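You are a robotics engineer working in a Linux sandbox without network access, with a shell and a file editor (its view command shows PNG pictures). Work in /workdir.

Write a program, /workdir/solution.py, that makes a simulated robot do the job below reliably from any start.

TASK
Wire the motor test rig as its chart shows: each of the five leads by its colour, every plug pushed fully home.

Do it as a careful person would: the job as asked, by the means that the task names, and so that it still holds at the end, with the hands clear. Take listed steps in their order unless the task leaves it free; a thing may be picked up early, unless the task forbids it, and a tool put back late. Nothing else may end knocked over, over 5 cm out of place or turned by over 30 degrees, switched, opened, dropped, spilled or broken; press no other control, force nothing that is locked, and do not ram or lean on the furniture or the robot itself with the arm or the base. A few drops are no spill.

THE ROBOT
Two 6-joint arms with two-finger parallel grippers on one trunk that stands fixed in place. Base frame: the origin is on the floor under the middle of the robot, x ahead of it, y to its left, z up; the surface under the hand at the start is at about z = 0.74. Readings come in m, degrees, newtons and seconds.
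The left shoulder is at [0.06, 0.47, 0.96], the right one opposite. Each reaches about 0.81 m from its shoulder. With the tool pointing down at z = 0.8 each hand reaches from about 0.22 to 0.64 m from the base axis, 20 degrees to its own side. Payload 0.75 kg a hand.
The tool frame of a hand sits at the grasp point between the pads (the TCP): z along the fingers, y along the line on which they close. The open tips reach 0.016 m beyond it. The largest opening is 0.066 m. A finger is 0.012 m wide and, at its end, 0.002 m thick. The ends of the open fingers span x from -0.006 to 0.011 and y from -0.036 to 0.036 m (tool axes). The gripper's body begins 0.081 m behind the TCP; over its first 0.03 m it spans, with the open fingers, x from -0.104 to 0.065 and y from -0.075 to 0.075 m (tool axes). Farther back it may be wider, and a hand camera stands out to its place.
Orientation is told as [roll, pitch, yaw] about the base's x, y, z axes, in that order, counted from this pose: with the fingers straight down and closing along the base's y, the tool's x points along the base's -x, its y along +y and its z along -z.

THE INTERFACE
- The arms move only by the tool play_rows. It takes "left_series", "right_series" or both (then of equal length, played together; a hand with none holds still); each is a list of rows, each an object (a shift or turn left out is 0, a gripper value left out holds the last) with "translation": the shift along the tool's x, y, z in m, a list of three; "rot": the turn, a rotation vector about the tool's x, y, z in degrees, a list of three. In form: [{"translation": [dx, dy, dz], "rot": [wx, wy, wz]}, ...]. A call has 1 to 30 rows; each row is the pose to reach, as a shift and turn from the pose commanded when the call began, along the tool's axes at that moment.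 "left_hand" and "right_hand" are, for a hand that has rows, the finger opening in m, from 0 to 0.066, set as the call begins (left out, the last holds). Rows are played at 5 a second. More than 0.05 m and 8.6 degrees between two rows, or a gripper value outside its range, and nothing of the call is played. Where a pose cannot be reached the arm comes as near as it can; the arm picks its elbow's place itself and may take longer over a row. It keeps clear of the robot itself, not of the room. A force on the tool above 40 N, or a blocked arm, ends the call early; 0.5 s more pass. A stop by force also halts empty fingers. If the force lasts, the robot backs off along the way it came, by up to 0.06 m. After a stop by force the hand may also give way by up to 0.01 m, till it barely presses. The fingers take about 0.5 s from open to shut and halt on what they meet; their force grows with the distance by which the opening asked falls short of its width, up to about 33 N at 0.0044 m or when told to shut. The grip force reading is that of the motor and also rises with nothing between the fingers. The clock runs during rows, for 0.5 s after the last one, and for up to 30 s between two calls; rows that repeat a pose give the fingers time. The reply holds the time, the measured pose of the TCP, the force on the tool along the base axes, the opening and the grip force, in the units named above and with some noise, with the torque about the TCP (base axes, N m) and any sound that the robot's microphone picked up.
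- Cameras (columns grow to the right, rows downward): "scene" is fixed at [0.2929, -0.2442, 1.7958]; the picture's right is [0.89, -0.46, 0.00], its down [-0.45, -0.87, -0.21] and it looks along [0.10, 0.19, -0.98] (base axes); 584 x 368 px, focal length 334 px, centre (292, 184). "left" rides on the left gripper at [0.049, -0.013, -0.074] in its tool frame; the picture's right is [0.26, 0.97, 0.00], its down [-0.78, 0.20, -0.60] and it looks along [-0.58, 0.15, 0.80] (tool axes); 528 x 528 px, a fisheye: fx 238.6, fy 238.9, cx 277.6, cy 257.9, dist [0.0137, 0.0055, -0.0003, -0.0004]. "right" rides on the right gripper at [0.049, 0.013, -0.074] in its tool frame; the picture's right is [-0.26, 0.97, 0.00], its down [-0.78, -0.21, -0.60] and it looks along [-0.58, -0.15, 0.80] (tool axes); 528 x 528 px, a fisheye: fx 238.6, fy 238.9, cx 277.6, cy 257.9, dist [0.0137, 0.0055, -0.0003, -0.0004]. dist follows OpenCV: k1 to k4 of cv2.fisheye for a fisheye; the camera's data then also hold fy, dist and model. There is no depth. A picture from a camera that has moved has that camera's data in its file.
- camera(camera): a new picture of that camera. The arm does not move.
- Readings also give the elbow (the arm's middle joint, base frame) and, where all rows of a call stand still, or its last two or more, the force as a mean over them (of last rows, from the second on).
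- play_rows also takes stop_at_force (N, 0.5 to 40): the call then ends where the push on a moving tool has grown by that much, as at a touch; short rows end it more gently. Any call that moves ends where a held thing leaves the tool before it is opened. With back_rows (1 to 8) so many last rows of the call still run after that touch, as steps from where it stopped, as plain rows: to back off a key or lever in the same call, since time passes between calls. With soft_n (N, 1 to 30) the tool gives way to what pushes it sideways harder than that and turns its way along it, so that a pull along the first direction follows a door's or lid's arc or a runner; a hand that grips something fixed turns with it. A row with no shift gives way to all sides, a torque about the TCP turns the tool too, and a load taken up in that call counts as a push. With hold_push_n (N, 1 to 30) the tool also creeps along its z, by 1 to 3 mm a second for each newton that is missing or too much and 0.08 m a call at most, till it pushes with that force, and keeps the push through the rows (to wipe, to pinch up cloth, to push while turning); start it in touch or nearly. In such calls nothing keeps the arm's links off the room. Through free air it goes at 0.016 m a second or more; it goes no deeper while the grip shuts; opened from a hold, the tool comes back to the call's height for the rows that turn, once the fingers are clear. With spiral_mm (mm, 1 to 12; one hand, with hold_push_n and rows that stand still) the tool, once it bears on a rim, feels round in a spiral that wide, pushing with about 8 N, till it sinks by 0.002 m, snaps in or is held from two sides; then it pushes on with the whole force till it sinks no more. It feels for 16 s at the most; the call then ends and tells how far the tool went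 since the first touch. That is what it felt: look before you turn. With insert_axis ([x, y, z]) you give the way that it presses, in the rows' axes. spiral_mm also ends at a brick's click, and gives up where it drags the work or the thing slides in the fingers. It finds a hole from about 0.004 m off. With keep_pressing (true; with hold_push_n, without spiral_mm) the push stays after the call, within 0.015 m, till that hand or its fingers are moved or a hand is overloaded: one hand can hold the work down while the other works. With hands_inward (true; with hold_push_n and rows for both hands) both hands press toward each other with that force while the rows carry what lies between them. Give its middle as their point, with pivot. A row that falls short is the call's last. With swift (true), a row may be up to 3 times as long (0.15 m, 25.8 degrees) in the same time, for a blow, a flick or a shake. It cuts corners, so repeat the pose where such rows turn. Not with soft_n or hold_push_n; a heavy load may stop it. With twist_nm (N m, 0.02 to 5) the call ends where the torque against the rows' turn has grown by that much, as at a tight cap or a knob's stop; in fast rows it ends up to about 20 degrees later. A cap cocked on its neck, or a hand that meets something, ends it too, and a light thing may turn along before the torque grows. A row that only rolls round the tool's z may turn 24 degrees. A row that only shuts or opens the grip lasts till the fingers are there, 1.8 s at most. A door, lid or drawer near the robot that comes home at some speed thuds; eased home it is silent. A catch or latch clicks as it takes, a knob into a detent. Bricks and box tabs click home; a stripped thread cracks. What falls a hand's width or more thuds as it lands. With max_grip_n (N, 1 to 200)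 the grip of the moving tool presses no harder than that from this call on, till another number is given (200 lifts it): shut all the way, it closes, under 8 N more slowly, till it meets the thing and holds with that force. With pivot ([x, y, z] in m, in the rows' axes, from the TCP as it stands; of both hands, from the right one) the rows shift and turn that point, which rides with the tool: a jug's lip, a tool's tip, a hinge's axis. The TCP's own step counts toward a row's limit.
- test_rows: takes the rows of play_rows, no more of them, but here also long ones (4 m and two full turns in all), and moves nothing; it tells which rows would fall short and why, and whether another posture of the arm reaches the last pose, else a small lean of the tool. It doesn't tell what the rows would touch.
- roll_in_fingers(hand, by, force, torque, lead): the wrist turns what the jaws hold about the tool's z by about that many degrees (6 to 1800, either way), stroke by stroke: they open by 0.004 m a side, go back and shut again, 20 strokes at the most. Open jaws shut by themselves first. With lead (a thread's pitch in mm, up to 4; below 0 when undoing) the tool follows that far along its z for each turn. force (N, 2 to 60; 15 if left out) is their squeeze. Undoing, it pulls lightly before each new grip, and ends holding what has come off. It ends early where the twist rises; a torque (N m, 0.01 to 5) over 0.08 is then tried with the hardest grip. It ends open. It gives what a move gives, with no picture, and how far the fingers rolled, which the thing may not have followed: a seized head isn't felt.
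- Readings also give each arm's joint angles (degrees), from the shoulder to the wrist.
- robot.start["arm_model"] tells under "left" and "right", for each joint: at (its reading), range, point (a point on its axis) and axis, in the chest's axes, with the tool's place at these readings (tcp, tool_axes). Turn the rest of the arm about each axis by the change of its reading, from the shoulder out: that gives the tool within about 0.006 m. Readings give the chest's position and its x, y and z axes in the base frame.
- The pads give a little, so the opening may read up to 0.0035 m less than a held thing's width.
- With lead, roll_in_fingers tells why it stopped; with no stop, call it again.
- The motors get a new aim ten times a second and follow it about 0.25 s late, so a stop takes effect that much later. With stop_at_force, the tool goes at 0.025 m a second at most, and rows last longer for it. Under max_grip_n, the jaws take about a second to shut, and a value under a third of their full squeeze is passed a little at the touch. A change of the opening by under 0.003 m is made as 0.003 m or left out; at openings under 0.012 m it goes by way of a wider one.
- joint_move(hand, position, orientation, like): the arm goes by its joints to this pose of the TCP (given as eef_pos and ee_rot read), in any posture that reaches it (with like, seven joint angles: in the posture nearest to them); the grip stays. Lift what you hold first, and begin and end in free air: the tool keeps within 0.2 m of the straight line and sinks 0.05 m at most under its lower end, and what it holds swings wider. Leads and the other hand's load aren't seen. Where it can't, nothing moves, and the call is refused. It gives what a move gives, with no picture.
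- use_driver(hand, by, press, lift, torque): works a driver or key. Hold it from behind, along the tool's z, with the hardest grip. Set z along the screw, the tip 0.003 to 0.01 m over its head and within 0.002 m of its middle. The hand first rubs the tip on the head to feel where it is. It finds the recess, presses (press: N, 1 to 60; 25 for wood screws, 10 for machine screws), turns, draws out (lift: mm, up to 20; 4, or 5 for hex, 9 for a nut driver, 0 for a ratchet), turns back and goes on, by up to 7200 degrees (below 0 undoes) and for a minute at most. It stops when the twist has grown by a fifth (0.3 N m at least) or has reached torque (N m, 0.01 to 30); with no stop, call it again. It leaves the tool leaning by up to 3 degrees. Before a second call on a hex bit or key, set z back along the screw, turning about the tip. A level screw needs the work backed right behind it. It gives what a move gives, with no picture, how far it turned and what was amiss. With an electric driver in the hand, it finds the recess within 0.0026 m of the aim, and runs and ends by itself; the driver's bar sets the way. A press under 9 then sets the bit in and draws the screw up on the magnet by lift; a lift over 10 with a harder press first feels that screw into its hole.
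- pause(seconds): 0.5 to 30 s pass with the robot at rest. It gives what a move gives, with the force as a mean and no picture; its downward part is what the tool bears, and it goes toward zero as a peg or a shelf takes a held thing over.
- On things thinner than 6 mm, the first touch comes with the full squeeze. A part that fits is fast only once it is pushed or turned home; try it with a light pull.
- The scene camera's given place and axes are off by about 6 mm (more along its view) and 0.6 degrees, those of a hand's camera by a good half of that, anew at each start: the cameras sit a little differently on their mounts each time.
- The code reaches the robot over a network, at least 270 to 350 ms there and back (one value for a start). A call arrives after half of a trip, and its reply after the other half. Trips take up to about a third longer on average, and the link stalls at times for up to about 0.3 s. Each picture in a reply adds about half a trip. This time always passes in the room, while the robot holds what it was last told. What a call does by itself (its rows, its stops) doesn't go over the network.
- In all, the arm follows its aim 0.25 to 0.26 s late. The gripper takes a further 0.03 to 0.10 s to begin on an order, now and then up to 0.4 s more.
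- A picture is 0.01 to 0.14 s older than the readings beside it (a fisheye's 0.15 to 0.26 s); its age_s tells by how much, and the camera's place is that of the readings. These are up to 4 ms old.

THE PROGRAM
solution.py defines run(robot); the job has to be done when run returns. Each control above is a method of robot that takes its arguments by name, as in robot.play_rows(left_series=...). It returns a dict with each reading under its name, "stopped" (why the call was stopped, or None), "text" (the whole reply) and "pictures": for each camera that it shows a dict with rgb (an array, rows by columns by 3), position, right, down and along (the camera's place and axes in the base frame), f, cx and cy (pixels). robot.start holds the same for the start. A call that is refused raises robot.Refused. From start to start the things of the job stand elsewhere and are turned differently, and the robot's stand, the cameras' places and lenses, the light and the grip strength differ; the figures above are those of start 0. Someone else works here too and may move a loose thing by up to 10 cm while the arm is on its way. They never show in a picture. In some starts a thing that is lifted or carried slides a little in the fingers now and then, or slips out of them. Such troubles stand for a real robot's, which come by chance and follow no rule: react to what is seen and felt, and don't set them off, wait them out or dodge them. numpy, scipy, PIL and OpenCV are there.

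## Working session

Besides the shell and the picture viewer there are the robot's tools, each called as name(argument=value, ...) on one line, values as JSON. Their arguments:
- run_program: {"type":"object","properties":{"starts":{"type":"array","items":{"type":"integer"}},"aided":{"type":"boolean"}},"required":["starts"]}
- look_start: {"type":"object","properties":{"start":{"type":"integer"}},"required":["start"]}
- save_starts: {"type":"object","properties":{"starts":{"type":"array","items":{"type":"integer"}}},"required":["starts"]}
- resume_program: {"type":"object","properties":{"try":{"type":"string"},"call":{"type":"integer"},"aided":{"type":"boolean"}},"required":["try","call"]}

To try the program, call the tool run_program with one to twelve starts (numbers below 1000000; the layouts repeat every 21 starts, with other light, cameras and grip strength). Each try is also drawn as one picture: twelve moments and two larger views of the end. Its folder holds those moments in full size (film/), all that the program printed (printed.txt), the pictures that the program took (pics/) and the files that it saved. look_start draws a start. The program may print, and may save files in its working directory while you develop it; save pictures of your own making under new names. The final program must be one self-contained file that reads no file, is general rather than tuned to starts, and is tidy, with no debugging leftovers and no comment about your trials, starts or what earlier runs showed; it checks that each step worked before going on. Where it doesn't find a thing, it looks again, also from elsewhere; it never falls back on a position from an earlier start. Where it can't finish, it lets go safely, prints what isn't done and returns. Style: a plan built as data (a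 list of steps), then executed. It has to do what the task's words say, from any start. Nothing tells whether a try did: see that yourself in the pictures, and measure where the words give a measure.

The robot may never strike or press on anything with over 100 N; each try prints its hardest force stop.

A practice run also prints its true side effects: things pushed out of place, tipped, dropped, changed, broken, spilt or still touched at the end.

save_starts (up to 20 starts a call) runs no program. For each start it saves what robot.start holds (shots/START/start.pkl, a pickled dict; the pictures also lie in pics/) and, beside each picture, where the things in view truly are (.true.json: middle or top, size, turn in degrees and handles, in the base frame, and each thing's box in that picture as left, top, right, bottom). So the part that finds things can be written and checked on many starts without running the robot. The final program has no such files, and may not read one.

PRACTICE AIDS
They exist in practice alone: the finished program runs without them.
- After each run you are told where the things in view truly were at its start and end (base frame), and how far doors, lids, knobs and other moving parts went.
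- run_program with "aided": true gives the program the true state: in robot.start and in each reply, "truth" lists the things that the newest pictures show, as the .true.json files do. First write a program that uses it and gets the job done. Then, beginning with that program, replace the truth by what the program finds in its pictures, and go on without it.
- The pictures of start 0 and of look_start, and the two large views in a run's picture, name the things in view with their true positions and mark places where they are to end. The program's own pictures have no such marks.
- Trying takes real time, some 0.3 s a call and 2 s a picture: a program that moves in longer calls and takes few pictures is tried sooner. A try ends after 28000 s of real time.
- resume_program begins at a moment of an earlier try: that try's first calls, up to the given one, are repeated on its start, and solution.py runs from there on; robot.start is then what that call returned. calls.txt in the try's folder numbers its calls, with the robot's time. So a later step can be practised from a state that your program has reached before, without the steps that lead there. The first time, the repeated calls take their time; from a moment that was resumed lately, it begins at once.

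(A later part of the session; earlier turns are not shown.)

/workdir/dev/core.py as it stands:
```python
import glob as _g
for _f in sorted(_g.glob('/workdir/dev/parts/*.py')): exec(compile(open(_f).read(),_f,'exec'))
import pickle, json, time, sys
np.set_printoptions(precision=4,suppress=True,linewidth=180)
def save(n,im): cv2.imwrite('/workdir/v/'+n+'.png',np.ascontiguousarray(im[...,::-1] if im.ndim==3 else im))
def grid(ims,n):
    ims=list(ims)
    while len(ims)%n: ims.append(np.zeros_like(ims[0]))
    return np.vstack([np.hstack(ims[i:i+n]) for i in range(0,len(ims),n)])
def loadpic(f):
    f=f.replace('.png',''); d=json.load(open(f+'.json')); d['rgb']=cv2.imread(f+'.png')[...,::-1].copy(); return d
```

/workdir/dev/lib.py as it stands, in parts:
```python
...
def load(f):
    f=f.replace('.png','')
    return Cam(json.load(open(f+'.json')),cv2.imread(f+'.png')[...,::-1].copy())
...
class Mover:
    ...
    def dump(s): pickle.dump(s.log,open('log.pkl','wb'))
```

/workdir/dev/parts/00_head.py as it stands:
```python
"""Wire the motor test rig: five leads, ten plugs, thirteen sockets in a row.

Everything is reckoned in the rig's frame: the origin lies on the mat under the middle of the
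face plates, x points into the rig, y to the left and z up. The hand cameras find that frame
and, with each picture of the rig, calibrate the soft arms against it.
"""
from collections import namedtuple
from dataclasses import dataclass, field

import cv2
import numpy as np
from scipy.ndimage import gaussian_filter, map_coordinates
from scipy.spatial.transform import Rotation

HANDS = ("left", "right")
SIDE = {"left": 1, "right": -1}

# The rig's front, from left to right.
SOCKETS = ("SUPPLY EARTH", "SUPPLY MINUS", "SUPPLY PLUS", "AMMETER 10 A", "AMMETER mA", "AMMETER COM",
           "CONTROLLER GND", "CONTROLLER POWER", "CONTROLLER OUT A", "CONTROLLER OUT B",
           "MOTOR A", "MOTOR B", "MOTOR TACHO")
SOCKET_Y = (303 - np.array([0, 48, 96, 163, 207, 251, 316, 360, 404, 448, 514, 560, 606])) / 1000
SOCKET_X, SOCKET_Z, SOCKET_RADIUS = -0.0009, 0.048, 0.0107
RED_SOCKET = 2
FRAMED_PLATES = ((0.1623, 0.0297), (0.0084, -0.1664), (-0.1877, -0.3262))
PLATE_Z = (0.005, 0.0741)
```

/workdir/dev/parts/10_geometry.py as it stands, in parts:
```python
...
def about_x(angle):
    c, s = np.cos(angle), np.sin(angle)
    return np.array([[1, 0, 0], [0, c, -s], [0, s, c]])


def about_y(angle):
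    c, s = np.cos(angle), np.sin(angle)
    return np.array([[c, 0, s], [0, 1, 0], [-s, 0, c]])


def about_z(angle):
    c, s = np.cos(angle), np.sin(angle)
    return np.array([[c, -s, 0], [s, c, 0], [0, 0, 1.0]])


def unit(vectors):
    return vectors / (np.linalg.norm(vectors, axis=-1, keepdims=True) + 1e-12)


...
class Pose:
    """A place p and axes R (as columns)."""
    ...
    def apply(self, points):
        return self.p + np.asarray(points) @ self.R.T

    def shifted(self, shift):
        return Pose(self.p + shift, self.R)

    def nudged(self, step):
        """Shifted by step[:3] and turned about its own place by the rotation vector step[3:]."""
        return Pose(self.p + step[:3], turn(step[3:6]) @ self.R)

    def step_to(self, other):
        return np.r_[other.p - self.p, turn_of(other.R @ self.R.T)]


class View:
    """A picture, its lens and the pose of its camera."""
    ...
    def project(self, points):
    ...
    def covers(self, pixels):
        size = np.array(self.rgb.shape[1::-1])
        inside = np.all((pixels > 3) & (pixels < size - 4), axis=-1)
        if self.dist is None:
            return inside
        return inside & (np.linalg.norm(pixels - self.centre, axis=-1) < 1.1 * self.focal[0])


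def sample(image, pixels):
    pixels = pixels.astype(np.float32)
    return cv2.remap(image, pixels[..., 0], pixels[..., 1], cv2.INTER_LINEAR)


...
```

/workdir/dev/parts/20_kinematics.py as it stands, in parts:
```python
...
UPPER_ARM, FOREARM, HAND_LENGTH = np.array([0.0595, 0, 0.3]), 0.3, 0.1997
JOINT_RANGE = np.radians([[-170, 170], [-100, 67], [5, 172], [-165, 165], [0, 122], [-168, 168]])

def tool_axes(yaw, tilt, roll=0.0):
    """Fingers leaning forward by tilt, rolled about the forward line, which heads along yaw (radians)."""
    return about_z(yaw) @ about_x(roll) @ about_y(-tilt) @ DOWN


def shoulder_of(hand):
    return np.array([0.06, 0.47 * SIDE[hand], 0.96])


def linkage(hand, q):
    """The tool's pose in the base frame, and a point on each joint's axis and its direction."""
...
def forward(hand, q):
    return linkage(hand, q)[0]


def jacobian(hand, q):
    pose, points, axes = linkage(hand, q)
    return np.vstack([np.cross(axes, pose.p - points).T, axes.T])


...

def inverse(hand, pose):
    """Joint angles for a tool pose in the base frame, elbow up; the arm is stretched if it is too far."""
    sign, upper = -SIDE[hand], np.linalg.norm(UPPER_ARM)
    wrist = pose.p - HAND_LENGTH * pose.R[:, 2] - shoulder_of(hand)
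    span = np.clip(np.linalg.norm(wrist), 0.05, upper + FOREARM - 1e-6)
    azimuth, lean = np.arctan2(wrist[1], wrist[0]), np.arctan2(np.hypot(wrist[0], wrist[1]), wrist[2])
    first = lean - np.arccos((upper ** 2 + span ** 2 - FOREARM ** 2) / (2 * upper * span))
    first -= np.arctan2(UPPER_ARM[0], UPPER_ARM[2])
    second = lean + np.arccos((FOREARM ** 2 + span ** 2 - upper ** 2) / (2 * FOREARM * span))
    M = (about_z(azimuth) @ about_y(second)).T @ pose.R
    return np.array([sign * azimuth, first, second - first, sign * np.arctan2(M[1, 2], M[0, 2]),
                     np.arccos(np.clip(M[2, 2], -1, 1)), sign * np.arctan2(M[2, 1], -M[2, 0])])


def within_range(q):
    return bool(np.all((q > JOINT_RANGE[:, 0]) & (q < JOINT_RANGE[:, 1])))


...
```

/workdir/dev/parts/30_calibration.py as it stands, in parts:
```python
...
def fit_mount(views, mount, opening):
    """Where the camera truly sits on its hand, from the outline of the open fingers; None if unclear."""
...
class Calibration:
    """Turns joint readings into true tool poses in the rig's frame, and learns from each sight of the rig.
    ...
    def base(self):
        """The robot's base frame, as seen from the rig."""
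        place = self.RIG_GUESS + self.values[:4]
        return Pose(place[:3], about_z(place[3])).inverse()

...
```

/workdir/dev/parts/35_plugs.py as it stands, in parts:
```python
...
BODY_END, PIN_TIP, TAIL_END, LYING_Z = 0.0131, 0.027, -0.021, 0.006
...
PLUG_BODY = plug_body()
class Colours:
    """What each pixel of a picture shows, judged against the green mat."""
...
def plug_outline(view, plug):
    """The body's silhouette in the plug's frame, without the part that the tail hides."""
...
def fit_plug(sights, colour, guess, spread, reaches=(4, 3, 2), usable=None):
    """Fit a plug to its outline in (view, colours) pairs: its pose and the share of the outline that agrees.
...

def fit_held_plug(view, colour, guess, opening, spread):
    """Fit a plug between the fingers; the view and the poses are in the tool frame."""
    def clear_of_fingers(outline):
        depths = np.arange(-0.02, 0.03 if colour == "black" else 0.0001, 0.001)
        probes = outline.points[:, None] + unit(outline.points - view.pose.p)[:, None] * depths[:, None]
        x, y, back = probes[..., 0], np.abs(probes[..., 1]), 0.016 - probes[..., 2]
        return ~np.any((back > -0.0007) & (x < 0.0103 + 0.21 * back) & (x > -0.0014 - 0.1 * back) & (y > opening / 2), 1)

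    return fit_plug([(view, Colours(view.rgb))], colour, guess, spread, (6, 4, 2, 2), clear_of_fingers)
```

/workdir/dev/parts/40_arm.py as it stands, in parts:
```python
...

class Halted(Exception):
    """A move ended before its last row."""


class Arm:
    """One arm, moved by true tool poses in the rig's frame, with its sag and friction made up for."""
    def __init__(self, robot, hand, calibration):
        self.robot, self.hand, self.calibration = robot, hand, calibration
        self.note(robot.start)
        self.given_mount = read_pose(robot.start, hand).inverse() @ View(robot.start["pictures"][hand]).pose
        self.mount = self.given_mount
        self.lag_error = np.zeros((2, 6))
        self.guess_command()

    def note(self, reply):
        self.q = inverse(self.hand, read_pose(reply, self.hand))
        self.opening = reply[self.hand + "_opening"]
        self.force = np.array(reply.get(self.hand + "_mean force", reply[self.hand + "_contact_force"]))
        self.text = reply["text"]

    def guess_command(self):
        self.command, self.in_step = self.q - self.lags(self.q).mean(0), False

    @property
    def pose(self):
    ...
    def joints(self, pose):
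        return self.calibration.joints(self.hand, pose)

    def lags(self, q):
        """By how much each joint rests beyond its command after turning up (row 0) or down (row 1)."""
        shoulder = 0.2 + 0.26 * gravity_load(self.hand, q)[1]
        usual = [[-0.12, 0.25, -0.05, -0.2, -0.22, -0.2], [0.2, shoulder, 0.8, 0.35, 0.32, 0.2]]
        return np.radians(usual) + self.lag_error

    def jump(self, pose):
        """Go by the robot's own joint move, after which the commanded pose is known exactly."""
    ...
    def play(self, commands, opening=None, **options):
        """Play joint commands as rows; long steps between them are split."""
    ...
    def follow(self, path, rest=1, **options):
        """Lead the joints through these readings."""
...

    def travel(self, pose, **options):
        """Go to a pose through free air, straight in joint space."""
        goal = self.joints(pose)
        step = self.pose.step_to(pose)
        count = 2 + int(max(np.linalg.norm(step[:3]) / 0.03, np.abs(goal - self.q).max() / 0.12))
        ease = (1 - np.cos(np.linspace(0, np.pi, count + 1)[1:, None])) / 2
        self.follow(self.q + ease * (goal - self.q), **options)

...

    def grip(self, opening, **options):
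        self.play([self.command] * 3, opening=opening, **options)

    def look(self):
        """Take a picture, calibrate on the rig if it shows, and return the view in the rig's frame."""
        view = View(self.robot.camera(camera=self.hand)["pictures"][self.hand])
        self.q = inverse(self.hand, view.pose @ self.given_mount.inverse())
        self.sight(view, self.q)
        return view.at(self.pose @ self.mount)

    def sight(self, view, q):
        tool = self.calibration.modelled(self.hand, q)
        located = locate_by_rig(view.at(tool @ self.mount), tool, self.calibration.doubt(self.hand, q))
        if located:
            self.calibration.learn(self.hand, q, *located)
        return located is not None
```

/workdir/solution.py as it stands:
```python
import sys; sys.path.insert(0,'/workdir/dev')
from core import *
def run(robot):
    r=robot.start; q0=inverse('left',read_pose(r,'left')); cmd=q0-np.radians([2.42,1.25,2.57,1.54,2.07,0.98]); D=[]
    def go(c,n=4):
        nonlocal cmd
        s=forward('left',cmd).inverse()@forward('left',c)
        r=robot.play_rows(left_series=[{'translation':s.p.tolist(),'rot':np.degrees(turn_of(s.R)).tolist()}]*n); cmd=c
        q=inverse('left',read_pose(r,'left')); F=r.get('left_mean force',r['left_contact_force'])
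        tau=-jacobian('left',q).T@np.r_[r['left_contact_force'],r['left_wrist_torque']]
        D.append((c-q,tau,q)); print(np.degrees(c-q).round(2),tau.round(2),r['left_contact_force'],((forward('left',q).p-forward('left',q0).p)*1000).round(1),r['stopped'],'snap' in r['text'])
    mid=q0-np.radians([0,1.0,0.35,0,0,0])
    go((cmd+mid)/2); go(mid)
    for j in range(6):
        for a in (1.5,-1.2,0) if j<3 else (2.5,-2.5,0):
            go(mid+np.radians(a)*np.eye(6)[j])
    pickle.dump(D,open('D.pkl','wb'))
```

View /workdir/v/a.png

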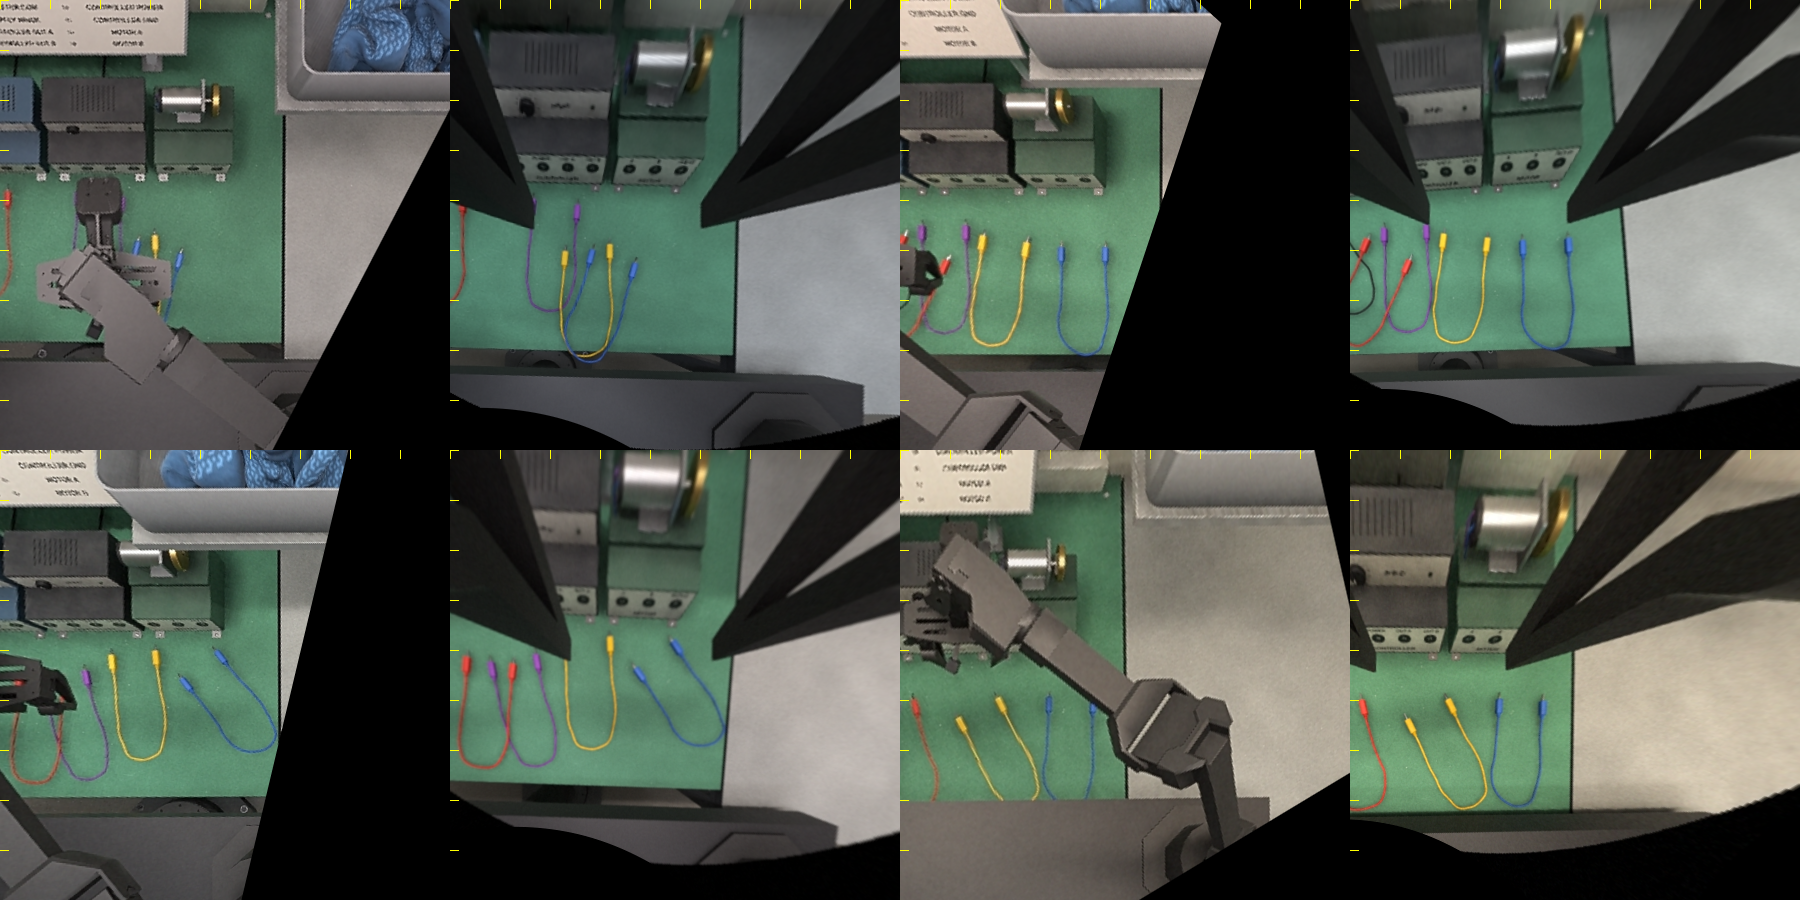

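```bash
cd /workdir/dev; python - <<'E'
import re
p='parts/00_head.py'; s=open(p).read()
s=s.replace("from collections import namedtuple\nfrom dataclasses import dataclass, field\n","from collections import deque, namedtuple\n")
s=s.replace('''# The rig's front, from left to right.''','''# The chart: which two sockets each lead joins.
CHART = {"red": ("SUPPLY PLUS", "AMMETER 10 A"),
         "yellow": ("AMMETER COM", "CONTROLLER POWER"),
         "black": ("SUPPLY MINUS", "CONTROLLER GND"),
         "blue": ("CONTROLLER OUT A", "MOTOR A"),
         "purple": ("CONTROLLER OUT B", "MOTOR B")}

# The rig's front, from left to right.''')
open(p,'w').write(s)

p='parts/20_kinematics.py'; s=open(p).read()
i=s.index("def inverse(hand, pose):"); j=s.index("def within_range")
s=s[:i]+'''def wrist_of(hand, q):
    """The wrist's centre, from the shoulder."""
    return linkage(hand, q)[1][3] - shoulder_of(hand)


def reach_for(hand, wrist):
    """The first three joint angles that put the wrist there, elbow up; stretched if it is too far."""
    upper = np.linalg.norm(UPPER_ARM)
    span = np.clip(np.linalg.norm(wrist), 0.05, upper + FOREARM - 1e-6)
    azimuth, lean = np.arctan2(wrist[1], wrist[0]), np.arctan2(np.hypot(wrist[0], wrist[1]), wrist[2])
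    first = lean - np.arccos((upper ** 2 + span ** 2 - FOREARM ** 2) / (2 * upper * span))
    first -= np.arctan2(UPPER_ARM[0], UPPER_ARM[2])
    second = lean + np.arccos((FOREARM ** 2 + span ** 2 - upper ** 2) / (2 * FOREARM * span))
    return np.array([-SIDE[hand] * azimuth, first, second - first])


def inverse(hand, pose):
    """Joint angles for a tool pose in the base frame."""
    sign, arm = -SIDE[hand], reach_for(hand, pose.p - HAND_LENGTH * pose.R[:, 2] - shoulder_of(hand))
    M = (about_z(sign * arm[0]) @ about_y(arm[1] + arm[2])).T @ pose.R
    return np.r_[arm, sign * np.arctan2(M[1, 2], M[0, 2]), np.arccos(np.clip(M[2, 2], -1, 1)),
                 sign * np.arctan2(M[2, 1], -M[2, 0])]


'''+s[j:]
s=s.replace("JOINT_RANGE =","STIFFNESS = np.array([60, 190, 200, 34, 90, 6.0])\nJOINT_RANGE =")
open(p,'w').write(s)

p='parts/35_plugs.py'; s=open(p).read()
i=s.index("def fit_held_plug")
s=s[:i]+'''def match_plug(view, share, plug, shifts):
    """How well a plug, shifted by each of shifts, covers a patch of its colour and no more."""
    points, _, outward = (column[::2] for column in plug_outline(view, plug))
    tail = np.linspace([-BODY_END - 0.003, 0, 0], [TAIL_END - 0.007, 0, 0], 6)
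    pin = np.linspace([BODY_END + 0.008, 0, 0], [PIN_TIP, 0, 0], 4)

    def mean(places):
        return sample(share, view.project(plug.apply(places) + shifts[:, None])).mean(1)

    inner, outer = points - 0.0018 * unit(outward), points + 0.0025 * unit(outward)
    return 0.75 * mean(inner) + 0.25 * mean(tail) - 0.8 * mean(outer) - 0.2 * mean(pin)


def lying(x, y, yaw):
    return Pose([x, y, LYING_Z], about_z(yaw))


def heading(plug):
    return np.arctan2(plug.R[1, 0], plug.R[0, 0])


MAT_CELL = 0.002
MAT = np.stack(np.meshgrid(np.arange(-0.37, -0.004, MAT_CELL), np.arange(-0.56, 0.56, MAT_CELL), [LYING_Z],
                           indexing="ij"), -1)[:, :, 0]
LYING_SPREAD = (0.004, 0.004, 0.0005, 0.05, 0.02, 0.15)
Sighting = namedtuple("Sighting", "colour pose score")


def disc(diameter):
    size = int(round(diameter / MAT_CELL)) | 1
    return cv2.getStructuringElement(cv2.MORPH_ELLIPSE, (size, size))


def find_plugs(view, colours):
    """The plugs that lie on the mat in this picture."""
    pixels, offset = view.project(MAT), MAT - view.pose.p
    usable = view.covers(pixels) & (np.hypot(offset[..., 0], offset[..., 1]) < -1.9 * offset[..., 2])
    shifts = np.mgrid[-0.008:0.0081:0.002, -0.008:0.0081:0.002, 0:1].reshape(3, -1).T
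    sightings = []
    for colour in CHART:
        share = colours.share[colour].astype(np.float32)
        patch = sample(share, pixels) * usable
        thick = cv2.erode(np.uint8(patch > 0.5), disc(0.009))
        count, _, stats, centres = cv2.connectedComponentsWithStats(thick)
        for blob in range(1, count):
            if not 3 <= stats[blob, cv2.CC_STAT_AREA] <= 260:
                continue
            x, y = MAT[0, 0, :2] + centres[blob, ::-1] * MAT_CELL
            guess = best_lying(view, share, x, y, np.radians(np.arange(0, 360, 15)), shifts)[0]
            guess, score = best_lying(view, share, *guess.p[:2], heading(guess) + np.radians([-8, -4, 0, 4, 8]), shifts / 2)
            if score > 0.45:
                pose, agreement = fit_plug([(view, colours)], colour, guess, LYING_SPREAD)
                if agreement > 0.35:
                    sightings.append(Sighting(colour, pose, score * (0.5 + 0.5 * agreement)))
    return sightings


def best_lying(view, share, x, y, yaws, shifts):
    scores = np.array([match_plug(view, share, lying(x, y, yaw), shifts) for yaw in yaws])
    i, j = np.unravel_index(scores.argmax(), scores.shape)
    return lying(x, y, yaws[i]).shifted(shifts[j]), scores[i, j]


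def leads_on_mat(view, colours):
    """Where the picture shows a lead on the mat, and where it shows the mat clearly enough to tell."""
    pixels, offset = view.project(MAT), MAT - view.pose.p
    leads = sample(sum(colours.share[colour] for colour in CHART).astype(np.float32), pixels) > 0.5
    hidden = cv2.dilate(cv2.erode(np.uint8(leads), disc(0.026)), disc(0.05)) > 0
    return leads, ~hidden & view.covers(pixels) & (np.hypot(offset[..., 0], offset[..., 1]) < -1.5 * offset[..., 2])


'''+s[i:]
open(p,'w').write(s)

p='parts/40_arm.py'; s=open(p).read()
s=s.replace('''class Halted(Exception):
    """A move ended before its last row."""
''','''class Setback(Exception):
    """A step didn't work out this time."""


class Halted(Setback):
    """A move ended before its last row."""


# Corners of the gripper in the tool frame, and the rig's tiers, the chart and a shelf as boxes in the rig's frame.
GRIPPER = np.array([[x, side * y, z] for side in (1, -1) for x, y, z in (
    (-0.104, 0.028, -0.081), (-0.104, 0.028, -0.14), (-0.06, 0.028, -0.081), (-0.035, 0.075, -0.081),
    (0.045, 0.075, -0.081), (0.068, 0.03, -0.068), (0.085, 0.03, -0.11), (0.022, 0.045, -0.035),
    (-0.005, 0.025, -0.03), (-0.008, 0.04, -0.06))])
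OBSTACLES = np.array([[[-1, -1, -1], [1, 1, 0]], [[0, -0.335, 0], [1, 0.335, 0.078]], [[0.045, -0.335, 0], [1, 0.335, 0.14]],
                      [[0.15, -1, 0], [1, 1, 1]], [[-0.02, -1, 0.3], [1, -0.2, 1]]])
TRAVEL_HEIGHT = 0.1


def clearance(tool):
    points = tool.apply(GRIPPER)[:, None]
    return np.maximum(OBSTACLES[:, 0] - points, points - OBSTACLES[:, 1]).max(2).min()
''')
i=s.index("    def travel(self"); j=s.index("    def grip(self")
s=s[:i]+'''    def strain(self, pose):
        """How awkward a pose is for this arm: 0 is easy, infinity out of reach or too near something."""
        if clearance(pose) < 0.004:
            return np.inf
        q = self.joints(pose)
        span, bend = np.linalg.norm(wrist_of(self.hand, q)), np.degrees(q[4])
        if span > 0.587 or bend < 11 or not within_range(q):
            return np.inf
        return (max(span - 0.55, 0) / 0.025) ** 2 + (max(24 - bend, 0) / 9) ** 2

    def line(self, start, goal, stride):
        step = start.step_to(goal)
        count = 1 + int(max(np.linalg.norm(step[:3]) / stride, np.linalg.norm(step[3:]) / (5 * stride)))
        return [self.joints(start.nudged(step * k / count)) for k in range(1, count + 1)]

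    def transit(self, start, goal):
        """The wrist goes straight and turns joint by joint; the path arches if the hand would dip."""
        first, last = self.joints(start), self.joints(goal)
        count = 2 + int(max(np.linalg.norm(goal.p - start.p) / 0.028, np.abs(last - first).max() / 0.11))
        eased = (1 - np.cos(np.linspace(0, np.pi, count + 1)[1:])) / 2
        near, far = wrist_of(self.hand, first), wrist_of(self.hand, last)
        room, height = min(0.02, clearance(start), clearance(goal)), min(start.p[2], goal.p[2], TRAVEL_HEIGHT)
        for arch in (0, 0.015, 0.03, 0.05, 0.08):
            bulge = np.array([-0.7 * arch, 0, arch])
            path = [np.r_[reach_for(self.hand, near + t * (far - near) + np.sin(np.pi * t) * bulge),
                          (first + t * (last - first))[3:]] for t in eased]
            poses = [self.calibration.pose(self.hand, q) for q in path]
            if all(clearance(pose) > room - 0.002 and pose.p[2] > height - 0.008 for pose in poses):
                break
        return path

    def travel(self, pose, **options):
        """Go up, across over the plugs and leads, and down to a pose."""
        here = self.pose
        start, goal = (end.shifted([0, 0, max(TRAVEL_HEIGHT - end.p[2], 0)]) for end in (here, pose))
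        self.follow(self.line(here, start, 0.02) + self.transit(start, goal) + self.line(goal, pose, 0.012), **options)

    def glide(self, pose, stride=0.008, **options):
        """Go to a pose on a straight line, and learn how the joints lag."""
        start, heading = self.follow(self.line(self.pose, pose, stride), **options)
        surprise = (self.q - self.command - self.lags(self.q)).clip(-0.006, 0.006)
        moved = (self.q - start) * heading > np.radians(0.15)
        self.lag_error += 0.5 * surprise * np.array([moved & (heading > 0), moved & (heading < 0)])
        self.lag_error = self.lag_error.clip(-0.02, 0.02)

    def press(self, pose, point, force, rows=3):
        """Aim at a pose with the joints wound up so that a point of the tool pushes along +x with this force."""
        q = self.joints(pose)
        push = self.calibration.base().R.T @ [force, 0, 0]
        wrench = np.r_[push, np.cross(forward(self.hand, q).R @ point, push)]
        up, down = self.lags(q)
        lag = np.where(self.joints(pose.shifted([0.002, 0, 0])) > q, up, down) if force else (up + down) / 2
        command = q - lag + jacobian(self.hand, q).T @ wrench / STIFFNESS
        self.play([*np.linspace(self.command, command, rows + 1)[1:], command])

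'''+s[j:]
s=s.replace('''                self.guess_command()
                raise Halted''','''                self.command, self.in_step = self.q, False
                raise Halted''')
s=s.replace('''        self.guess_command()

    def note''','''        self.command, self.in_step = self.q, False

    def note''')
s=s.replace('''    def guess_command(self):
        self.command, self.in_step = self.q - self.lags(self.q).mean(0), False

''','')
s=s.replace('''        self.text = reply["text"]''','''        self.snapped |= "snap" in reply["text"]''')
s=s.replace('''        self.note(robot.start)
''','''        self.snapped = False
        self.note(robot.start)
''')
open(p,'w').write(s)
E
cat > parts/50_job.py <<'E'


# ---------------------------------------------------------------- grips

FINGERTIP = np.array([0.0096, 0, 0.016])
PIN_LENGTH = PIN_TIP - BODY_END
TILTS, ROLLS = np.radians([30, 25, 35, 20, 40, 45, 15, 50]), np.radians([0, 6, 12, 18, 24])
STANDOFF = 0.02

# ahead: of the body's middle; raised: the fingertips' height over the plug's underside.
Grip = namedtuple("Grip", "tilt ahead raised opening", defaults=(-0.002, 0.0012, 0.026))


def tool_on(plug, grip):
    """The tool's pose for this grip on a plug."""
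    R = tool_axes(heading(plug), grip.tilt + np.arcsin(plug.R[2, 0]))
    return Pose(plug.p + grip.ahead * plug.R[:, 0] + [0, 0, grip.raised - LYING_Z] - R @ FINGERTIP, R)


def held_by(grip):
    """A plug's pose in the tool frame for this grip."""
    plug = lying(0, 0, 0)
    return tool_on(plug, grip).inverse() @ plug


def plug_at(socket, depth, roll=0.0):
    """A plug in line with a socket, its pin this deep inside."""
    return Pose([SOCKET_X - PIN_TIP + depth, SOCKET_Y[socket], SOCKET_Z], about_x(roll))


def crowding(view, colours, plug, grip):
    """The share of the fingers' way that other leads take up."""
    reach = grip.opening / 2 + 0.003
    along, out, side = np.meshgrid(np.linspace(-0.003, 0.005, 6), np.linspace(0.0075, reach, 9), [1, -1])
    places = lying(*plug.p[:2], heading(plug)).apply(
        np.stack([along + grip.ahead, out * side, np.full_like(out, -0.003)], -1).reshape(-1, 3))
    pixels = view.project(places)
    own = cv2.convexHull(view.project(plug.apply(PLUG_BODY * [1.1, 1.2, 1.2])).astype(np.float32))
    beside = np.array([cv2.pointPolygonTest(own, (float(u), float(v)), False) < 0 for u, v in pixels])
    taken = sample(sum(colours.share[colour] for colour in CHART).astype(np.float32), pixels[None])[0]
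    return float(np.mean(taken[beside])) if beside.any() else 0.0


# ---------------------------------------------------------------- the job

Step = namedtuple("Step", "action args tries", defaults=((), 0))


class Job:
    """What is known of the rig and the leads, and the actions that the plan's steps name."""

    def __init__(self, robot):
        self.robot, self.calibration = robot, Calibration()
        self.arms = {hand: Arm(robot, hand, self.calibration) for hand in HANDS}
        self.loose = {colour: [] for colour in CHART}
        self.seated = {}
        self.cluttered = np.zeros(MAT.shape[:2], bool)

    # ------------------------------------------------------------ looking

    def look(self, arm, holding=False):
        """Take a picture and note the loose plugs in it."""
        view = arm.look()
        colours = Colours(view.rgb)
        if holding:
            return view, colours, []
        leads, clear = leads_on_mat(view, colours)
        self.cluttered[clear] = leads[clear]
        sightings = [s for s in find_plugs(view, colours) if not self.is_seated_plug(view, s)]
        for sighting in sightings:
            others = [s for s in self.loose[sighting.colour] if np.linalg.norm(s.pose.p - sighting.pose.p) > 0.015]
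            self.loose[sighting.colour] = others + [sighting]
        return view, colours, sightings

    def is_seated_plug(self, view, sighting):
        ray = unit(sighting.pose.p - view.pose.p)
        return any(np.linalg.norm(np.cross(plug_at(socket, PIN_LENGTH).p - view.pose.p, ray)) < 0.012
                   for socket, colour in self.seated.items() if colour == sighting.colour)

    def own_side(self, hand, x, y, z, yaw, tilt, roll=0):
        """A pose given for the left hand, mirrored for the right one."""
        side = SIDE[hand]
        return Pose([x, y * side, z], tool_axes(*np.radians([yaw * side, tilt, roll * side])))

    def rest_pose(self, hand):
        return self.calibration.base() @ self.own_side(hand, 0.33, 0.35, 0.96, 0, 10)

    def take(self, hand):
        """This hand's arm, once the other one is out of its way."""
        for other in HANDS:
            if other != hand:
                self.park(other)
        return self.arms[hand]

    def park(self, hand):
        arm, rest = self.arms[hand], self.rest_pose(hand)
        if np.linalg.norm(arm.pose.p - rest.p) > 0.04:
            arm.travel(rest)

    def ready(self, hand):
        self.arms[hand].jump(self.rest_pose(hand))

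    def calibrate(self, hand):
        """Find the camera's seat on the hand, then the rig, from as many viewpoints as it takes."""
        arm, pending, sighted, mount = self.take(hand), [], 0, None
        for viewpoint in CALIBRATION_VIEWS:
            arm.travel(self.own_side(hand, *viewpoint), opening=0.066)
            pending.append(arm.snap())
            if mount is None and len(pending) > 1:
                mount = fit_mount([view for view, _ in pending], arm.given_mount, arm.opening)
            if mount is not None:
                arm.mount = mount
                sighted += sum(arm.sight(view, q) for view, q in pending)
                pending = []
            if sighted >= 3:
                return
        raise Setback(f"the {hand} camera can't make out " + ("its fingers" if mount is None else "the rig"))

    def survey(self, hand, viewpoints):
        arm = self.take(hand)
        for viewpoint in viewpoints:
            pose = self.own_side(hand, *viewpoint)
            if arm.strain(pose) < np.inf:
                arm.travel(pose, opening=0.066)
                self.look(arm)

    def search(self, colour):
        """Look over the mat, from more and more places, until a loose plug of this colour shows."""
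        near_first = sorted(HANDS, key=lambda hand: -SIDE[hand] * sum(SOCKET_Y[list(sockets_of(colour))]))
        for viewpoints in (SURVEY_VIEWS, FURTHER_VIEWS):
            for hand in near_first:
                if not self.loose[colour]:
                    self.survey(hand, viewpoints)
        if not self.loose[colour]:
            raise Setback(f"no loose {colour} plug is in sight")

    # ------------------------------------------------------------ choosing

    def best_roll(self, arm, socket, held):
        """The roll about the pin with which an arm reaches a socket most easily: (cost, roll)."""
        def cost(roll):
            poses = (plug_at(socket, depth, roll) @ held.inverse() for depth in (PIN_LENGTH, -STANDOFF))
            return max(arm.strain(pose) for pose in poses) + (roll / 0.3) ** 2

        return min((cost(roll), roll) for roll in np.r_[ROLLS, -ROLLS[1:3]] * -SIDE[arm.hand])

    def pick_cost(self, arm, plug, tilt):
        tool = tool_on(plug, Grip(tilt))
        return max(arm.strain(tool), arm.strain(tool.shifted([0, 0, 0.05])))

    def direct_way(self, plug, socket):
        """The easiest (cost, hand, tilt) for taking a plug straight to a socket."""
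        ways = [(np.inf, None, None)]
        for hand, arm in self.arms.items():
            for tilt in TILTS:
                cost = ((tilt - TILTS[0]) / 0.22) ** 2 + self.pick_cost(arm, plug, tilt)
                if cost < ways[-1][0]:
                    cost += self.best_roll(arm, socket, held_by(Grip(tilt)))[0]
                    ways += [(cost, hand, tilt)] * bool(cost < ways[-1][0])
        return ways[-1]

    def relay_way(self, plug):
        """The easiest (cost, hand, tilt) for just moving a plug across the mat."""
        return min((((tilt - 0.3) / 0.4) ** 2 + self.pick_cost(arm, plug, tilt), hand, tilt)
                   for hand, arm in self.arms.items() for tilt in np.radians(np.arange(-20, 51, 10)))

    def relay_spot(self, arm, held, socket):
        """A clear place where this arm can lay a plug down and one of the arms can take it to its socket."""
        room = cv2.distanceTransform(np.uint8(~self.cluttered), cv2.DIST_L2, 5) * MAT_CELL
        spots = MAT[50:-35:10, ::10].reshape(-1, 3)
        cost = np.hypot(spots[:, 0] + 0.13, spots[:, 1] - SOCKET_Y[socket])
        cost += 8 * np.maximum(0.035 - room[50:-35:10, ::10].ravel(), 0)
        for x, y, _ in spots[np.argsort(cost)]:
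            for yaw in np.radians([0, -20, 20]):
                spot = lying(x, y, yaw)
                if arm.strain(spot @ held.inverse()) < 1.5 and self.direct_way(spot, socket)[0] < EASY_WAY - 1:
                    return spot
        raise Setback("there is no place to lay the plug down")

    def choose_plug(self, colour, socket):
        """Of a lead's two loose plugs the left one goes to the left socket."""
        if not self.loose[colour]:
            self.search(colour)
        free = [s for s in sockets_of(colour) if s not in self.seated]
        likely = sorted(self.loose[colour], key=lambda s: -s.score)[:len(free)]
        likely.sort(key=lambda s: -s.pose.p[1])
        return likely[min(free.index(socket), len(likely) - 1)].pose

    def forget(self, colour, plug):
        self.loose[colour] = [s for s in self.loose[colour] if np.linalg.norm(s.pose.p - plug.p) > 0.015]

    # ------------------------------------------------------------ handling a plug

    def plug_in(self, colour, socket, tries):
        """Bring a plug of this colour to a socket, by way of the mat if one grip won't do."""
        for _ in range(8):
            plug = self.choose_plug(colour, socket)
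            cost, hand, tilt = self.direct_way(plug, socket)
            direct = cost < EASY_WAY
            if not direct:
                cost, hand, tilt = self.relay_way(plug)
            if cost == np.inf:
                self.forget(colour, plug)
                continue
            arm = self.take(hand)
            held = self.pick(arm, colour, plug, tilt, patient=tries == 0)
            if held is None:
                continue
            if direct and self.best_roll(arm, socket, held)[0] < np.inf:
                self.insert(arm, colour, socket, held)
                return
            self.lay_down(arm, colour, held, self.relay_spot(arm, held, socket))
        raise Setback("the plug couldn't be picked up")

    def sight_plug(self, arm, colour, plug):
        """Look at a plug from above it; None if it isn't as expected."""
        self.forget(colour, plug)
        view, colours, sightings = self.look(arm)
        for sighting in sightings:
            step = plug.step_to(sighting.pose)
            if sighting.colour == colour and np.linalg.norm(step[:2]) < 0.015 and abs(step[5]) < 0.25:
                return view, colours, sighting.pose
        return None

    def pick(self, arm, colour, plug, tilt, patient):
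        """Take a plug off the mat: its pose in the tool frame, or None if it needs a new look."""
        arm.travel(tool_on(plug, Grip(tilt)).shifted([0, 0, 0.05]), opening=0.044)
        first = self.sight_plug(arm, colour, plug)
        if first is None:
            return None
        view, colours, plug = first
        grips = [Grip(tilt, ahead, opening=opening) for ahead in (-0.002, -0.005, 0.001, -0.008) for opening in (0.026, 0.02)]
        costs = [crowding(view, colours, plug, g) + 3 * abs(g.ahead + 0.002) + 2 * (0.026 - g.opening) for g in grips]
        grip = grips[np.argmin(costs)]
        if min(costs) > 0.2 and patient:
            raise Setback("another lead lies in the way")
        arm.glide(tool_on(plug, grip).shifted([0, 0, 0.017]), opening=grip.opening)
        view, colours, _ = self.look(arm, holding=True)
        plug, agreement = fit_plug([first[:2], (view, colours)], colour, plug, (0.004, 0.004, 0.003, 0.1, 0.08, 0.1))
        if agreement < 0.3:
            return None
        for raised in (grip.raised, 0.005):
            tool = tool_on(plug, grip._replace(raised=raised))
            arm.glide(tool, 0.004)
            arm.grip(0)
            if 0.0095 < arm.opening < 0.0122:
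                break
            arm.grip(grip.opening)
        else:
            arm.glide(tool.shifted([0, 0, 0.03]))
            return None
        self.forget(colour, plug)
        held = squared(arm.pose.inverse() @ plug)
        arm.glide(arm.pose.shifted([-0.005, 0, 0.04]), 0.012)
        return held

    def lay_down(self, arm, colour, held, spot):
        tool = spot @ held.inverse()
        arm.travel(tool.shifted([0, 0, 0.012]))
        arm.glide(tool.shifted([0, 0, 0.001]), 0.004)
        arm.grip(0.024)
        arm.glide(tool.shifted([0, 0, 0.05]), 0.012)
        self.loose[colour].append(Sighting(colour, spot, 1))

    def insert(self, arm, colour, socket, held):
        """Line the pin up with the socket, feel it in and push it home."""
        roll = self.best_roll(arm, socket, held)[1]
        anchor, spread = held, (0.003, 0.0003, 0.0005, 0.005, 0.06, 0.005)

        def tool(depth):
            return plug_at(socket, depth, roll) @ held.inverse()

        def tip():
            return (arm.pose @ held).apply([PIN_TIP, 0, 0]) - [SOCKET_X, SOCKET_Y[socket], SOCKET_Z]

        arm.travel(tool(-STANDOFF - 0.005))
        for _ in range(8):
            arm.glide(tool(-STANDOFF + 0.004), 0.004)
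            view = arm.look()
            held, agreement = fit_held_plug(view.at(arm.mount), colour, anchor, arm.opening, spread)
            if arm.opening < 0.008 or agreement < 0.25:
                raise Setback("the plug has slipped")
            arm.glide(tool(-0.008), 0.003)
            arm.glide(tool(-0.002), 0.003)
            arm.glide(tool(0.003), 0.003)
            if tip()[0] < 0.002:
                arm.press(tool(0.003), held.apply([PIN_TIP, 0, 0]), 2)
            if tip()[0] > 0.002:
                arm.press(tool(0.006), held.apply([PIN_TIP, 0, 0]), 3)
            if tip()[0] > 0.004:
                break
            arm.glide(tool(-STANDOFF - 0.005))
        else:
            raise Setback("the pin doesn't find the hole")
        arm.snapped = False
        for force in (8, 13, 17, 21, 25, 29):
            arm.press(tool(min(tip()[0] + 0.003, PIN_LENGTH)), held.apply([PIN_TIP, 0, 0]), force)
            if arm.snapped:
                break
        arm.press(tool(PIN_LENGTH), held.p, 0, rows=4)
        arm.grip(0.021)
        arm.glide(arm.pose.shifted(about_x(roll) @ [-0.012, 0, 0.03]))
        if not arm.snapped:
            raise Setback("the plug didn't snap home")
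        self.seated[socket] = colour
        self.look(arm)

    def recover(self):
        """Let go of whatever is held, low over the mat, and bring the arms back in step."""
        for arm in self.arms.values():
            if arm.opening < 0.016:
                arm.grip(0.026)
            if not arm.in_step:
                arm.glide(arm.pose.shifted([-0.02, 0, 0.06]))
                arm.jump(arm.pose.shifted([0, 0, 0.02]))


def squared(held):
    """A held plug lies flat between the pads."""
    return Pose(held.p * [1, 0, 1], about_y(np.arctan2(-held.R[2, 0], held.R[0, 0])))


def sockets_of(colour):
    return tuple(SOCKETS.index(name) for name in CHART[colour])


# Viewpoints of the left hand: x, y, z, yaw, tilt and roll.
CALIBRATION_VIEWS = ((-0.14, 0.14, 0.17, 0, 45, -15), (-0.12, 0.2, 0.15, -15, 30, 0), (-0.08, 0.12, 0.11, 10, 40, 0),
                     (-0.1, 0.25, 0.13, -25, 40, 10), (-0.16, 0.1, 0.12, 20, 50, 0), (-0.09, 0.18, 0.1, 0, 35, 0))
SURVEY_VIEWS = ((-0.03, 0.1, 0.18, -10, 36), (-0.06, 0.3, 0.18, 0, 25))
FURTHER_VIEWS = ((-0.15, 0.36, 0.16, 0, 10), (-0.05, 0.2, 0.13, 30, 25), (-0.14, 0.16, 0.16, 0, 20), (-0.08, 0.04, 0.14, -35, 36))
EASY_WAY = 7


def wiring_steps(job):
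    """One step for each plug; those that lie nearest to the rig go first, before leads hang over them."""
    def distance(colour, socket):
        return -job.choose_plug(colour, socket).p[0] if job.loose[colour] else np.inf

    pairs = [(colour, socket) for colour in CHART for socket in sockets_of(colour)]
    return [Step("plug_in", pair) for pair in sorted(pairs, key=lambda pair: distance(*pair))]


def execute(job, plan):
    """Do the steps in turn; one that fails goes to the back. Returns those that never worked."""
    queue, failed = deque(plan), []
    while queue:
        step = queue.popleft()
        try:
            getattr(job, step.action)(*step.args, *[step.tries] * (step.action == "plug_in"))
        except Setback as setback:
            print(f"{step.action} {step.args}: {setback}")
            job.recover()
            (queue if step.tries < 3 else failed).append(step._replace(tries=step.tries + 1))
    return failed


def run(robot):
    job = Job(robot)
    preparation = ([Step("ready", (hand,)) for hand in HANDS]
                   + [step for hand in HANDS for step in (Step("calibrate", (hand,)), Step("survey", (hand, SURVEY_VIEWS)))])
    execute(job, preparation)
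    print(execute(job, wiring_steps(job)))
    execute(job, [Step("park", (hand,)) for hand in HANDS])
E
python - <<'E'
p='/workdir/dev/parts/40_arm.py'; s=open(p).read()
i=s.index("    def look(self)"); j=s.index("    def sight(self")
s=s[:i]+'''    def snap(self):
        """A picture, and the joint readings at which it was taken."""
        view = View(self.robot.camera(camera=self.hand)["pictures"][self.hand])
        self.q = inverse(self.hand, view.pose @ self.given_mount.inverse())
        return view, self.q

    def look(self):
        """Take a picture, calibrate on the rig if it shows, and return the view in the rig's frame."""
        view, q = self.snap()
        self.sight(view, q)
        return view.at(self.pose @ self.mount)

'''+s[j:]
s=s.replace("def snap(self)","def photograph(self)").replace("self.snap()","self.photograph()")
open(p,'w').write(s)
p='/workdir/dev/parts/50_job.py'; s=open(p).read(); s=s.replace("arm.snap()","arm.photograph()"); open(p,'w').write(s)
E
cat > t6.py <<'E'
from core import *
class R: pass
r=R(); r.start=pickle.load(open('../shots/0/start.pkl','rb'))
job=Job(r); t=time.time()
for yr in (-0.11,0,0.11):
  for xr in (0.49,0.555):
    job.calibration.values[:2]=xr-0.53,yr
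    print(xr,yr,'views',[[round(job.arms['left'].strain(job.own_side('left',*v)),1) for v in V] for V in (CALIBRATION_VIEWS,SURVEY_VIEWS,FURTHER_VIEWS)])
    out=[]
    for s in (1,2,3,5,6,7,8,9,10,11):
        b=min((job.best_roll(a,s,held_by(Grip(tl)))[0]+((tl-TILTS[0])/0.22)**2,h[0],round(np.degrees(tl)),round(np.degrees(job.best_roll(a,s,held_by(Grip(tl)))[1]))) for h,a in job.arms.items() for tl in TILTS[:6] if abs(SOCKET_Y[s]+yr)<0.1 or (SOCKET_Y[s]+yr)*SIDE[h]>0)
        out.append(f'{s}:{b[1]}{b[2]},{b[3]}({b[0]:.1f})')
    print('   ',*out)
print(time.time()-t)
t=time.time(); print(job.direct_way(lying(-0.1,0,0.2),8),time.time()-t)
t=time.time(); print(job.relay_way(lying(-0.1,0.2,2.2)),time.time()-t)
t=time.time(); print(job.relay_spot(job.arms['left'],held_by(Grip(0.3)),11).p,time.time()-t)
E
python t6.py
```

```text
0.49 -0.11 views [[0.0, 0.0, 0.0, 0.0, 0.0, 0.0], [np.float64(0.0), 0.0], [0.0, 0.0, 0.0, 0.0]]
    1:l30,0(0.0) 2:l30,0(0.0) 3:l30,0(0.0) 5:r30,0(0.0) 6:r30,0(0.0) 7:r30,0(0.0) 8:r30,0(0.0) 9:r30,0(0.1) 10:r30,-6(0.2) 11:r30,-12(0.5)
0.555 -0.11 views [[0.0, 0.0, np.float64(0.3), 0.0, np.float64(0.4), 0.0], [inf, 0.0], [0.0, np.float64(0.6), 0.0, np.float64(1.1)]]
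    1:l30,0(0.0) 2:l30,0(0.0) 3:l35,-6(0.3) 5:r30,6(0.1) 6:r30,0(0.0) 7:r30,0(0.0) 8:r30,0(0.0) 9:r30,0(0.0) 10:r30,-6(0.1) 11:r25,-6(0.3)
0.49 0 views [[0.0, 0.0, 0.0, np.float64(0.3), 0.0, 0.0], [0.0, 0.0], [0.0, 0.0, 0.0, 0.0]]
    1:l30,0(0.1) 2:l30,0(0.0) 3:l30,0(0.0) 5:l30,0(0.0) 6:r30,0(0.0) 7:r30,0(0.0) 8:r30,0(0.0) 9:r30,0(0.0) 10:r30,0(0.0) 11:r30,0(0.1)
0.555 0 views [[0.0, 0.0, 0.0, np.float64(1.0), 0.0, 0.0], [0.0, 0.0], [0.0, 0.0, 0.0, 0.0]]
    1:l30,0(0.0) 2:l30,0(0.0) 3:l30,0(0.0) 5:l30,-6(0.1) 6:r35,12(0.7) 7:r30,6(0.1) 8:r30,0(0.0) 9:r30,0(0.0) 10:r30,0(0.0) 11:r30,0(0.0)
0.49 0.11 views [[0.0, np.float64(0.1), 0.0, inf, 0.0, np.float64(0.0)], [0.0, 0.0], [0.0, 0.0, 0.0, np.float64(1.0)]]
    1:l25,6(0.5) 2:l30,6(0.2) 3:l30,0(0.0) 5:l30,0(0.0) 6:l30,0(0.0) 7:l30,0(0.0) 8:l30,0(0.1) 9:r30,0(0.0) 10:r30,0(0.0) 11:r30,0(0.0)
0.555 0.11 views [[np.float64(0.3), np.float64(0.1), 0.0, inf, 0.0, np.float64(0.2)], [0.0, 0.0], [0.0, 0.0, 0.0, np.float64(0.4)]]
    1:l25,6(0.3) 2:l30,6(0.1) 3:l30,0(0.0) 5:l30,0(0.0) 6:l30,0(0.0) 7:l30,-6(0.1) 8:l35,-12(0.8) 9:r35,6(0.3) 10:r30,0(0.0) 11:r30,0(0.0)
10.105528593063354
(np.float64(0.7561910711227013), 'left', np.float64(0.6108652381980153)) 0.08298301696777344
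(np.float64(0.09838741786881926), 'left', np.float64(0.17453292519943295)) 0.01760125160217285
[-0.19  -0.18   0.006] 0.26561903953552246
```

```bash
cd /workdir/dev; python - <<'E'
p='/workdir/dev/parts/50_job.py'; s=open(p).read()
s=s.replace('''        for viewpoint in CALIBRATION_VIEWS:
            arm.travel(self.own_side(hand, *viewpoint), opening=0.066)
''','''        for viewpoint in CALIBRATION_VIEWS:
            pose = self.own_side(hand, *viewpoint)
            if arm.strain(pose) == np.inf:
                continue
            arm.travel(pose, opening=0.066)
''')
open(p,'w').write(s)
E
cat > logger.py <<'E'


# ---- development logger
import pickle as _pk, time as _time, sys as _sys, traceback as _tb
_L = open('log.txt', 'w'); _S = dict(n=0, truth=None, clock=0, job=None, looks=[], pic=None, last=None)
np.set_printoptions(precision=1, suppress=True, linewidth=200)
def _log(*a): print(f"{_S['n']:3d} {_S['clock']:5.0f}", *a, file=_L, flush=True)
def _pp(P): return f"{P.p*1000} y{np.degrees(heading(P)):.0f} p{np.degrees(np.arcsin(P.R[2,0])):.1f} r{np.degrees(np.arcsin(P.R[2,1])):.0f}"
class _Spy:
    def __init__(s, r): s.r = r; s.start = r.start; s.Refused = r.Refused
    def __getattr__(s, k):
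        def f(**kw):
            r = getattr(s.r, k)(**kw); _S['n'] += 1; _S['clock'] = r.get('clock', _S['clock']); _S['last'] = r
            if 'truth' in r: _S['truth'] = r['truth']
            ex = [l for l in r['text'].split('\n') if not l.startswith(('left', 'right', 'chest', 'clock', 'head', 'taken', 'stops so'))]
            if ex: _log('      !!', ex)
            return r
        return f
def _wrap(owner, name, after, before=None):
    old = owner[name] if isinstance(owner, dict) else getattr(owner, name)
    def new(*a, **k):
        if before: before(*a, **k)
        r = old(*a, **k)
        if after: after(r, *a, **k)
        return r
    if isinstance(owner, dict): owner[name] = new
    else: setattr(owner, name, new)
def _err(arm, pose):
    e = pose.step_to(arm.pose); return f"err {e[:3]*1000} {np.degrees(e[3:])} dq {' '.join('%.2f' % v for v in np.degrees(arm.q-arm.command))} F {arm.force}"
def _looked(v, arm):
    _S['looks'].append(dict(n=_S['n'], hand=arm.hand, pic={k: x for k, x in v.picture.items() if k != 'rgb'}, jpg=cv2.imencode('.png', v.rgb)[1], p=v.pose.p, R=v.pose.R, tp=arm.pose.p, tR=arm.pose.R, q=arm.q,
                            truth=_S['truth'], rig=arm.calibration.values[:4] + Calibration.RIG_GUESS, opening=arm.opening))
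    t = [t for t in _S['truth'] or [] if 'plug' in t['name']]
    if t:
        t = min(t, key=lambda t: np.linalg.norm(arm.calibration.base().apply(t['centre']) - arm.pose.p))
        _log('      true', t['name'][:6], arm.calibration.base().apply(t['centre']) * 1000, t['centre'], t['yaw'] - 90, t['tilt'])
_wrap(Arm, 'look', _looked)
def _sight_before(arm, v, q): _S['before'] = arm.calibration.pose(arm.hand, q)
def _sight_after(r, arm, v, q):
    e = _S['before'].step_to(arm.calibration.pose(arm.hand, q)); _log('    sight', arm.hand, r, e[:3] * 1000, np.degrees(e[3:]))
_wrap(Arm, 'sight', _sight_after, _sight_before)
_wrap(Arm, 'travel', lambda r, a, p, **k: _log('  travel', a.hand, p.p * 1000, _err(a, p)))
_wrap(Arm, 'glide', lambda r, a, p, *x, **k: _log('  glide', p.p * 1000, _err(a, p)))
_wrap(Arm, 'press', lambda r, a, p, pt, f, **k: _log('  press', f, 'x', round(p.apply(pt)[0] * 1000, 1), 'tip', a.pose.apply(pt) * 1000, _err(a, p)))
_wrap(Arm, 'grip', lambda r, a, o, **k: _log('  grip', o, a.opening, a.pose.p * 1000))
_wrap(Job, 'look', lambda r, j, a, **k: r[2] and _log('    saw', *[f"{s.colour} {_pp(s.pose)} {s.score:.2f};" for s in r[2]]))
_wrap(Job, 'plug_in', None, lambda j, *a: _log('PLUG_IN', *a))
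_wrap(Job, 'pick', lambda r, *a, **k: _log(' picked', r and _pp(Pose([0, 0, 0], DOWN) @ r)), lambda j, a, c, p, t, **k: _log(' pick', a.hand, c, _pp(p), 'tilt', round(np.degrees(t))))
_wrap(Job, 'lay_down', None, lambda j, a, c, h, s: _log(' lay_down', _pp(s)))
_wrap(Job, 'insert', lambda r, *a: _log(' inserted'), lambda j, a, c, s, h: _log(' insert', s, 'y', SOCKET_Y[s], 'roll', np.degrees(j.best_roll(a, s, h)[1]).round()))
_wrap(Job, 'recover', None, lambda j: _log('RECOVER', repr(_sys.exception())))
_wrap(globals(), 'fit_mount', lambda r, v, m, o: _log('mount', r and m.step_to(r) * 1000))
def _held_after(r, v, c, g, o, s):
    d = g.inverse() @ r[0]; _log('    held', _pp(d), 'tip', (d.apply([PIN_TIP, 0, 0]) - [PIN_TIP, 0, 0]) * 1000, round(r[1], 2), o)
    _S['looks'][-1].update(colour=c, anchor=(g.p, g.R), held=(r[0].p, r[0].R))
_wrap(globals(), 'fit_held_plug', _held_after)
_run = run
def run(robot):
    t = _time.time()
    try: _run(_Spy(robot))
    finally:
        _log('real', round(_time.time() - t), 'cpu', round(_time.process_time())); _pk.dump(_S['looks'], open('looks.pkl', 'wb'))
E
cat > mk.sh <<'E'
#!/bin/bash
cd /workdir/dev; cat parts/*.py > ../solution.py
[ "$1" = final ] || cat logger.py >> ../solution.py
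python -m py_compile ../solution.py && wc -l ../solution.py; rm -rf ../__pycache__
E
chmod +x mk.sh; ./mk.sh
```

```text
1256 ../solution.py
```

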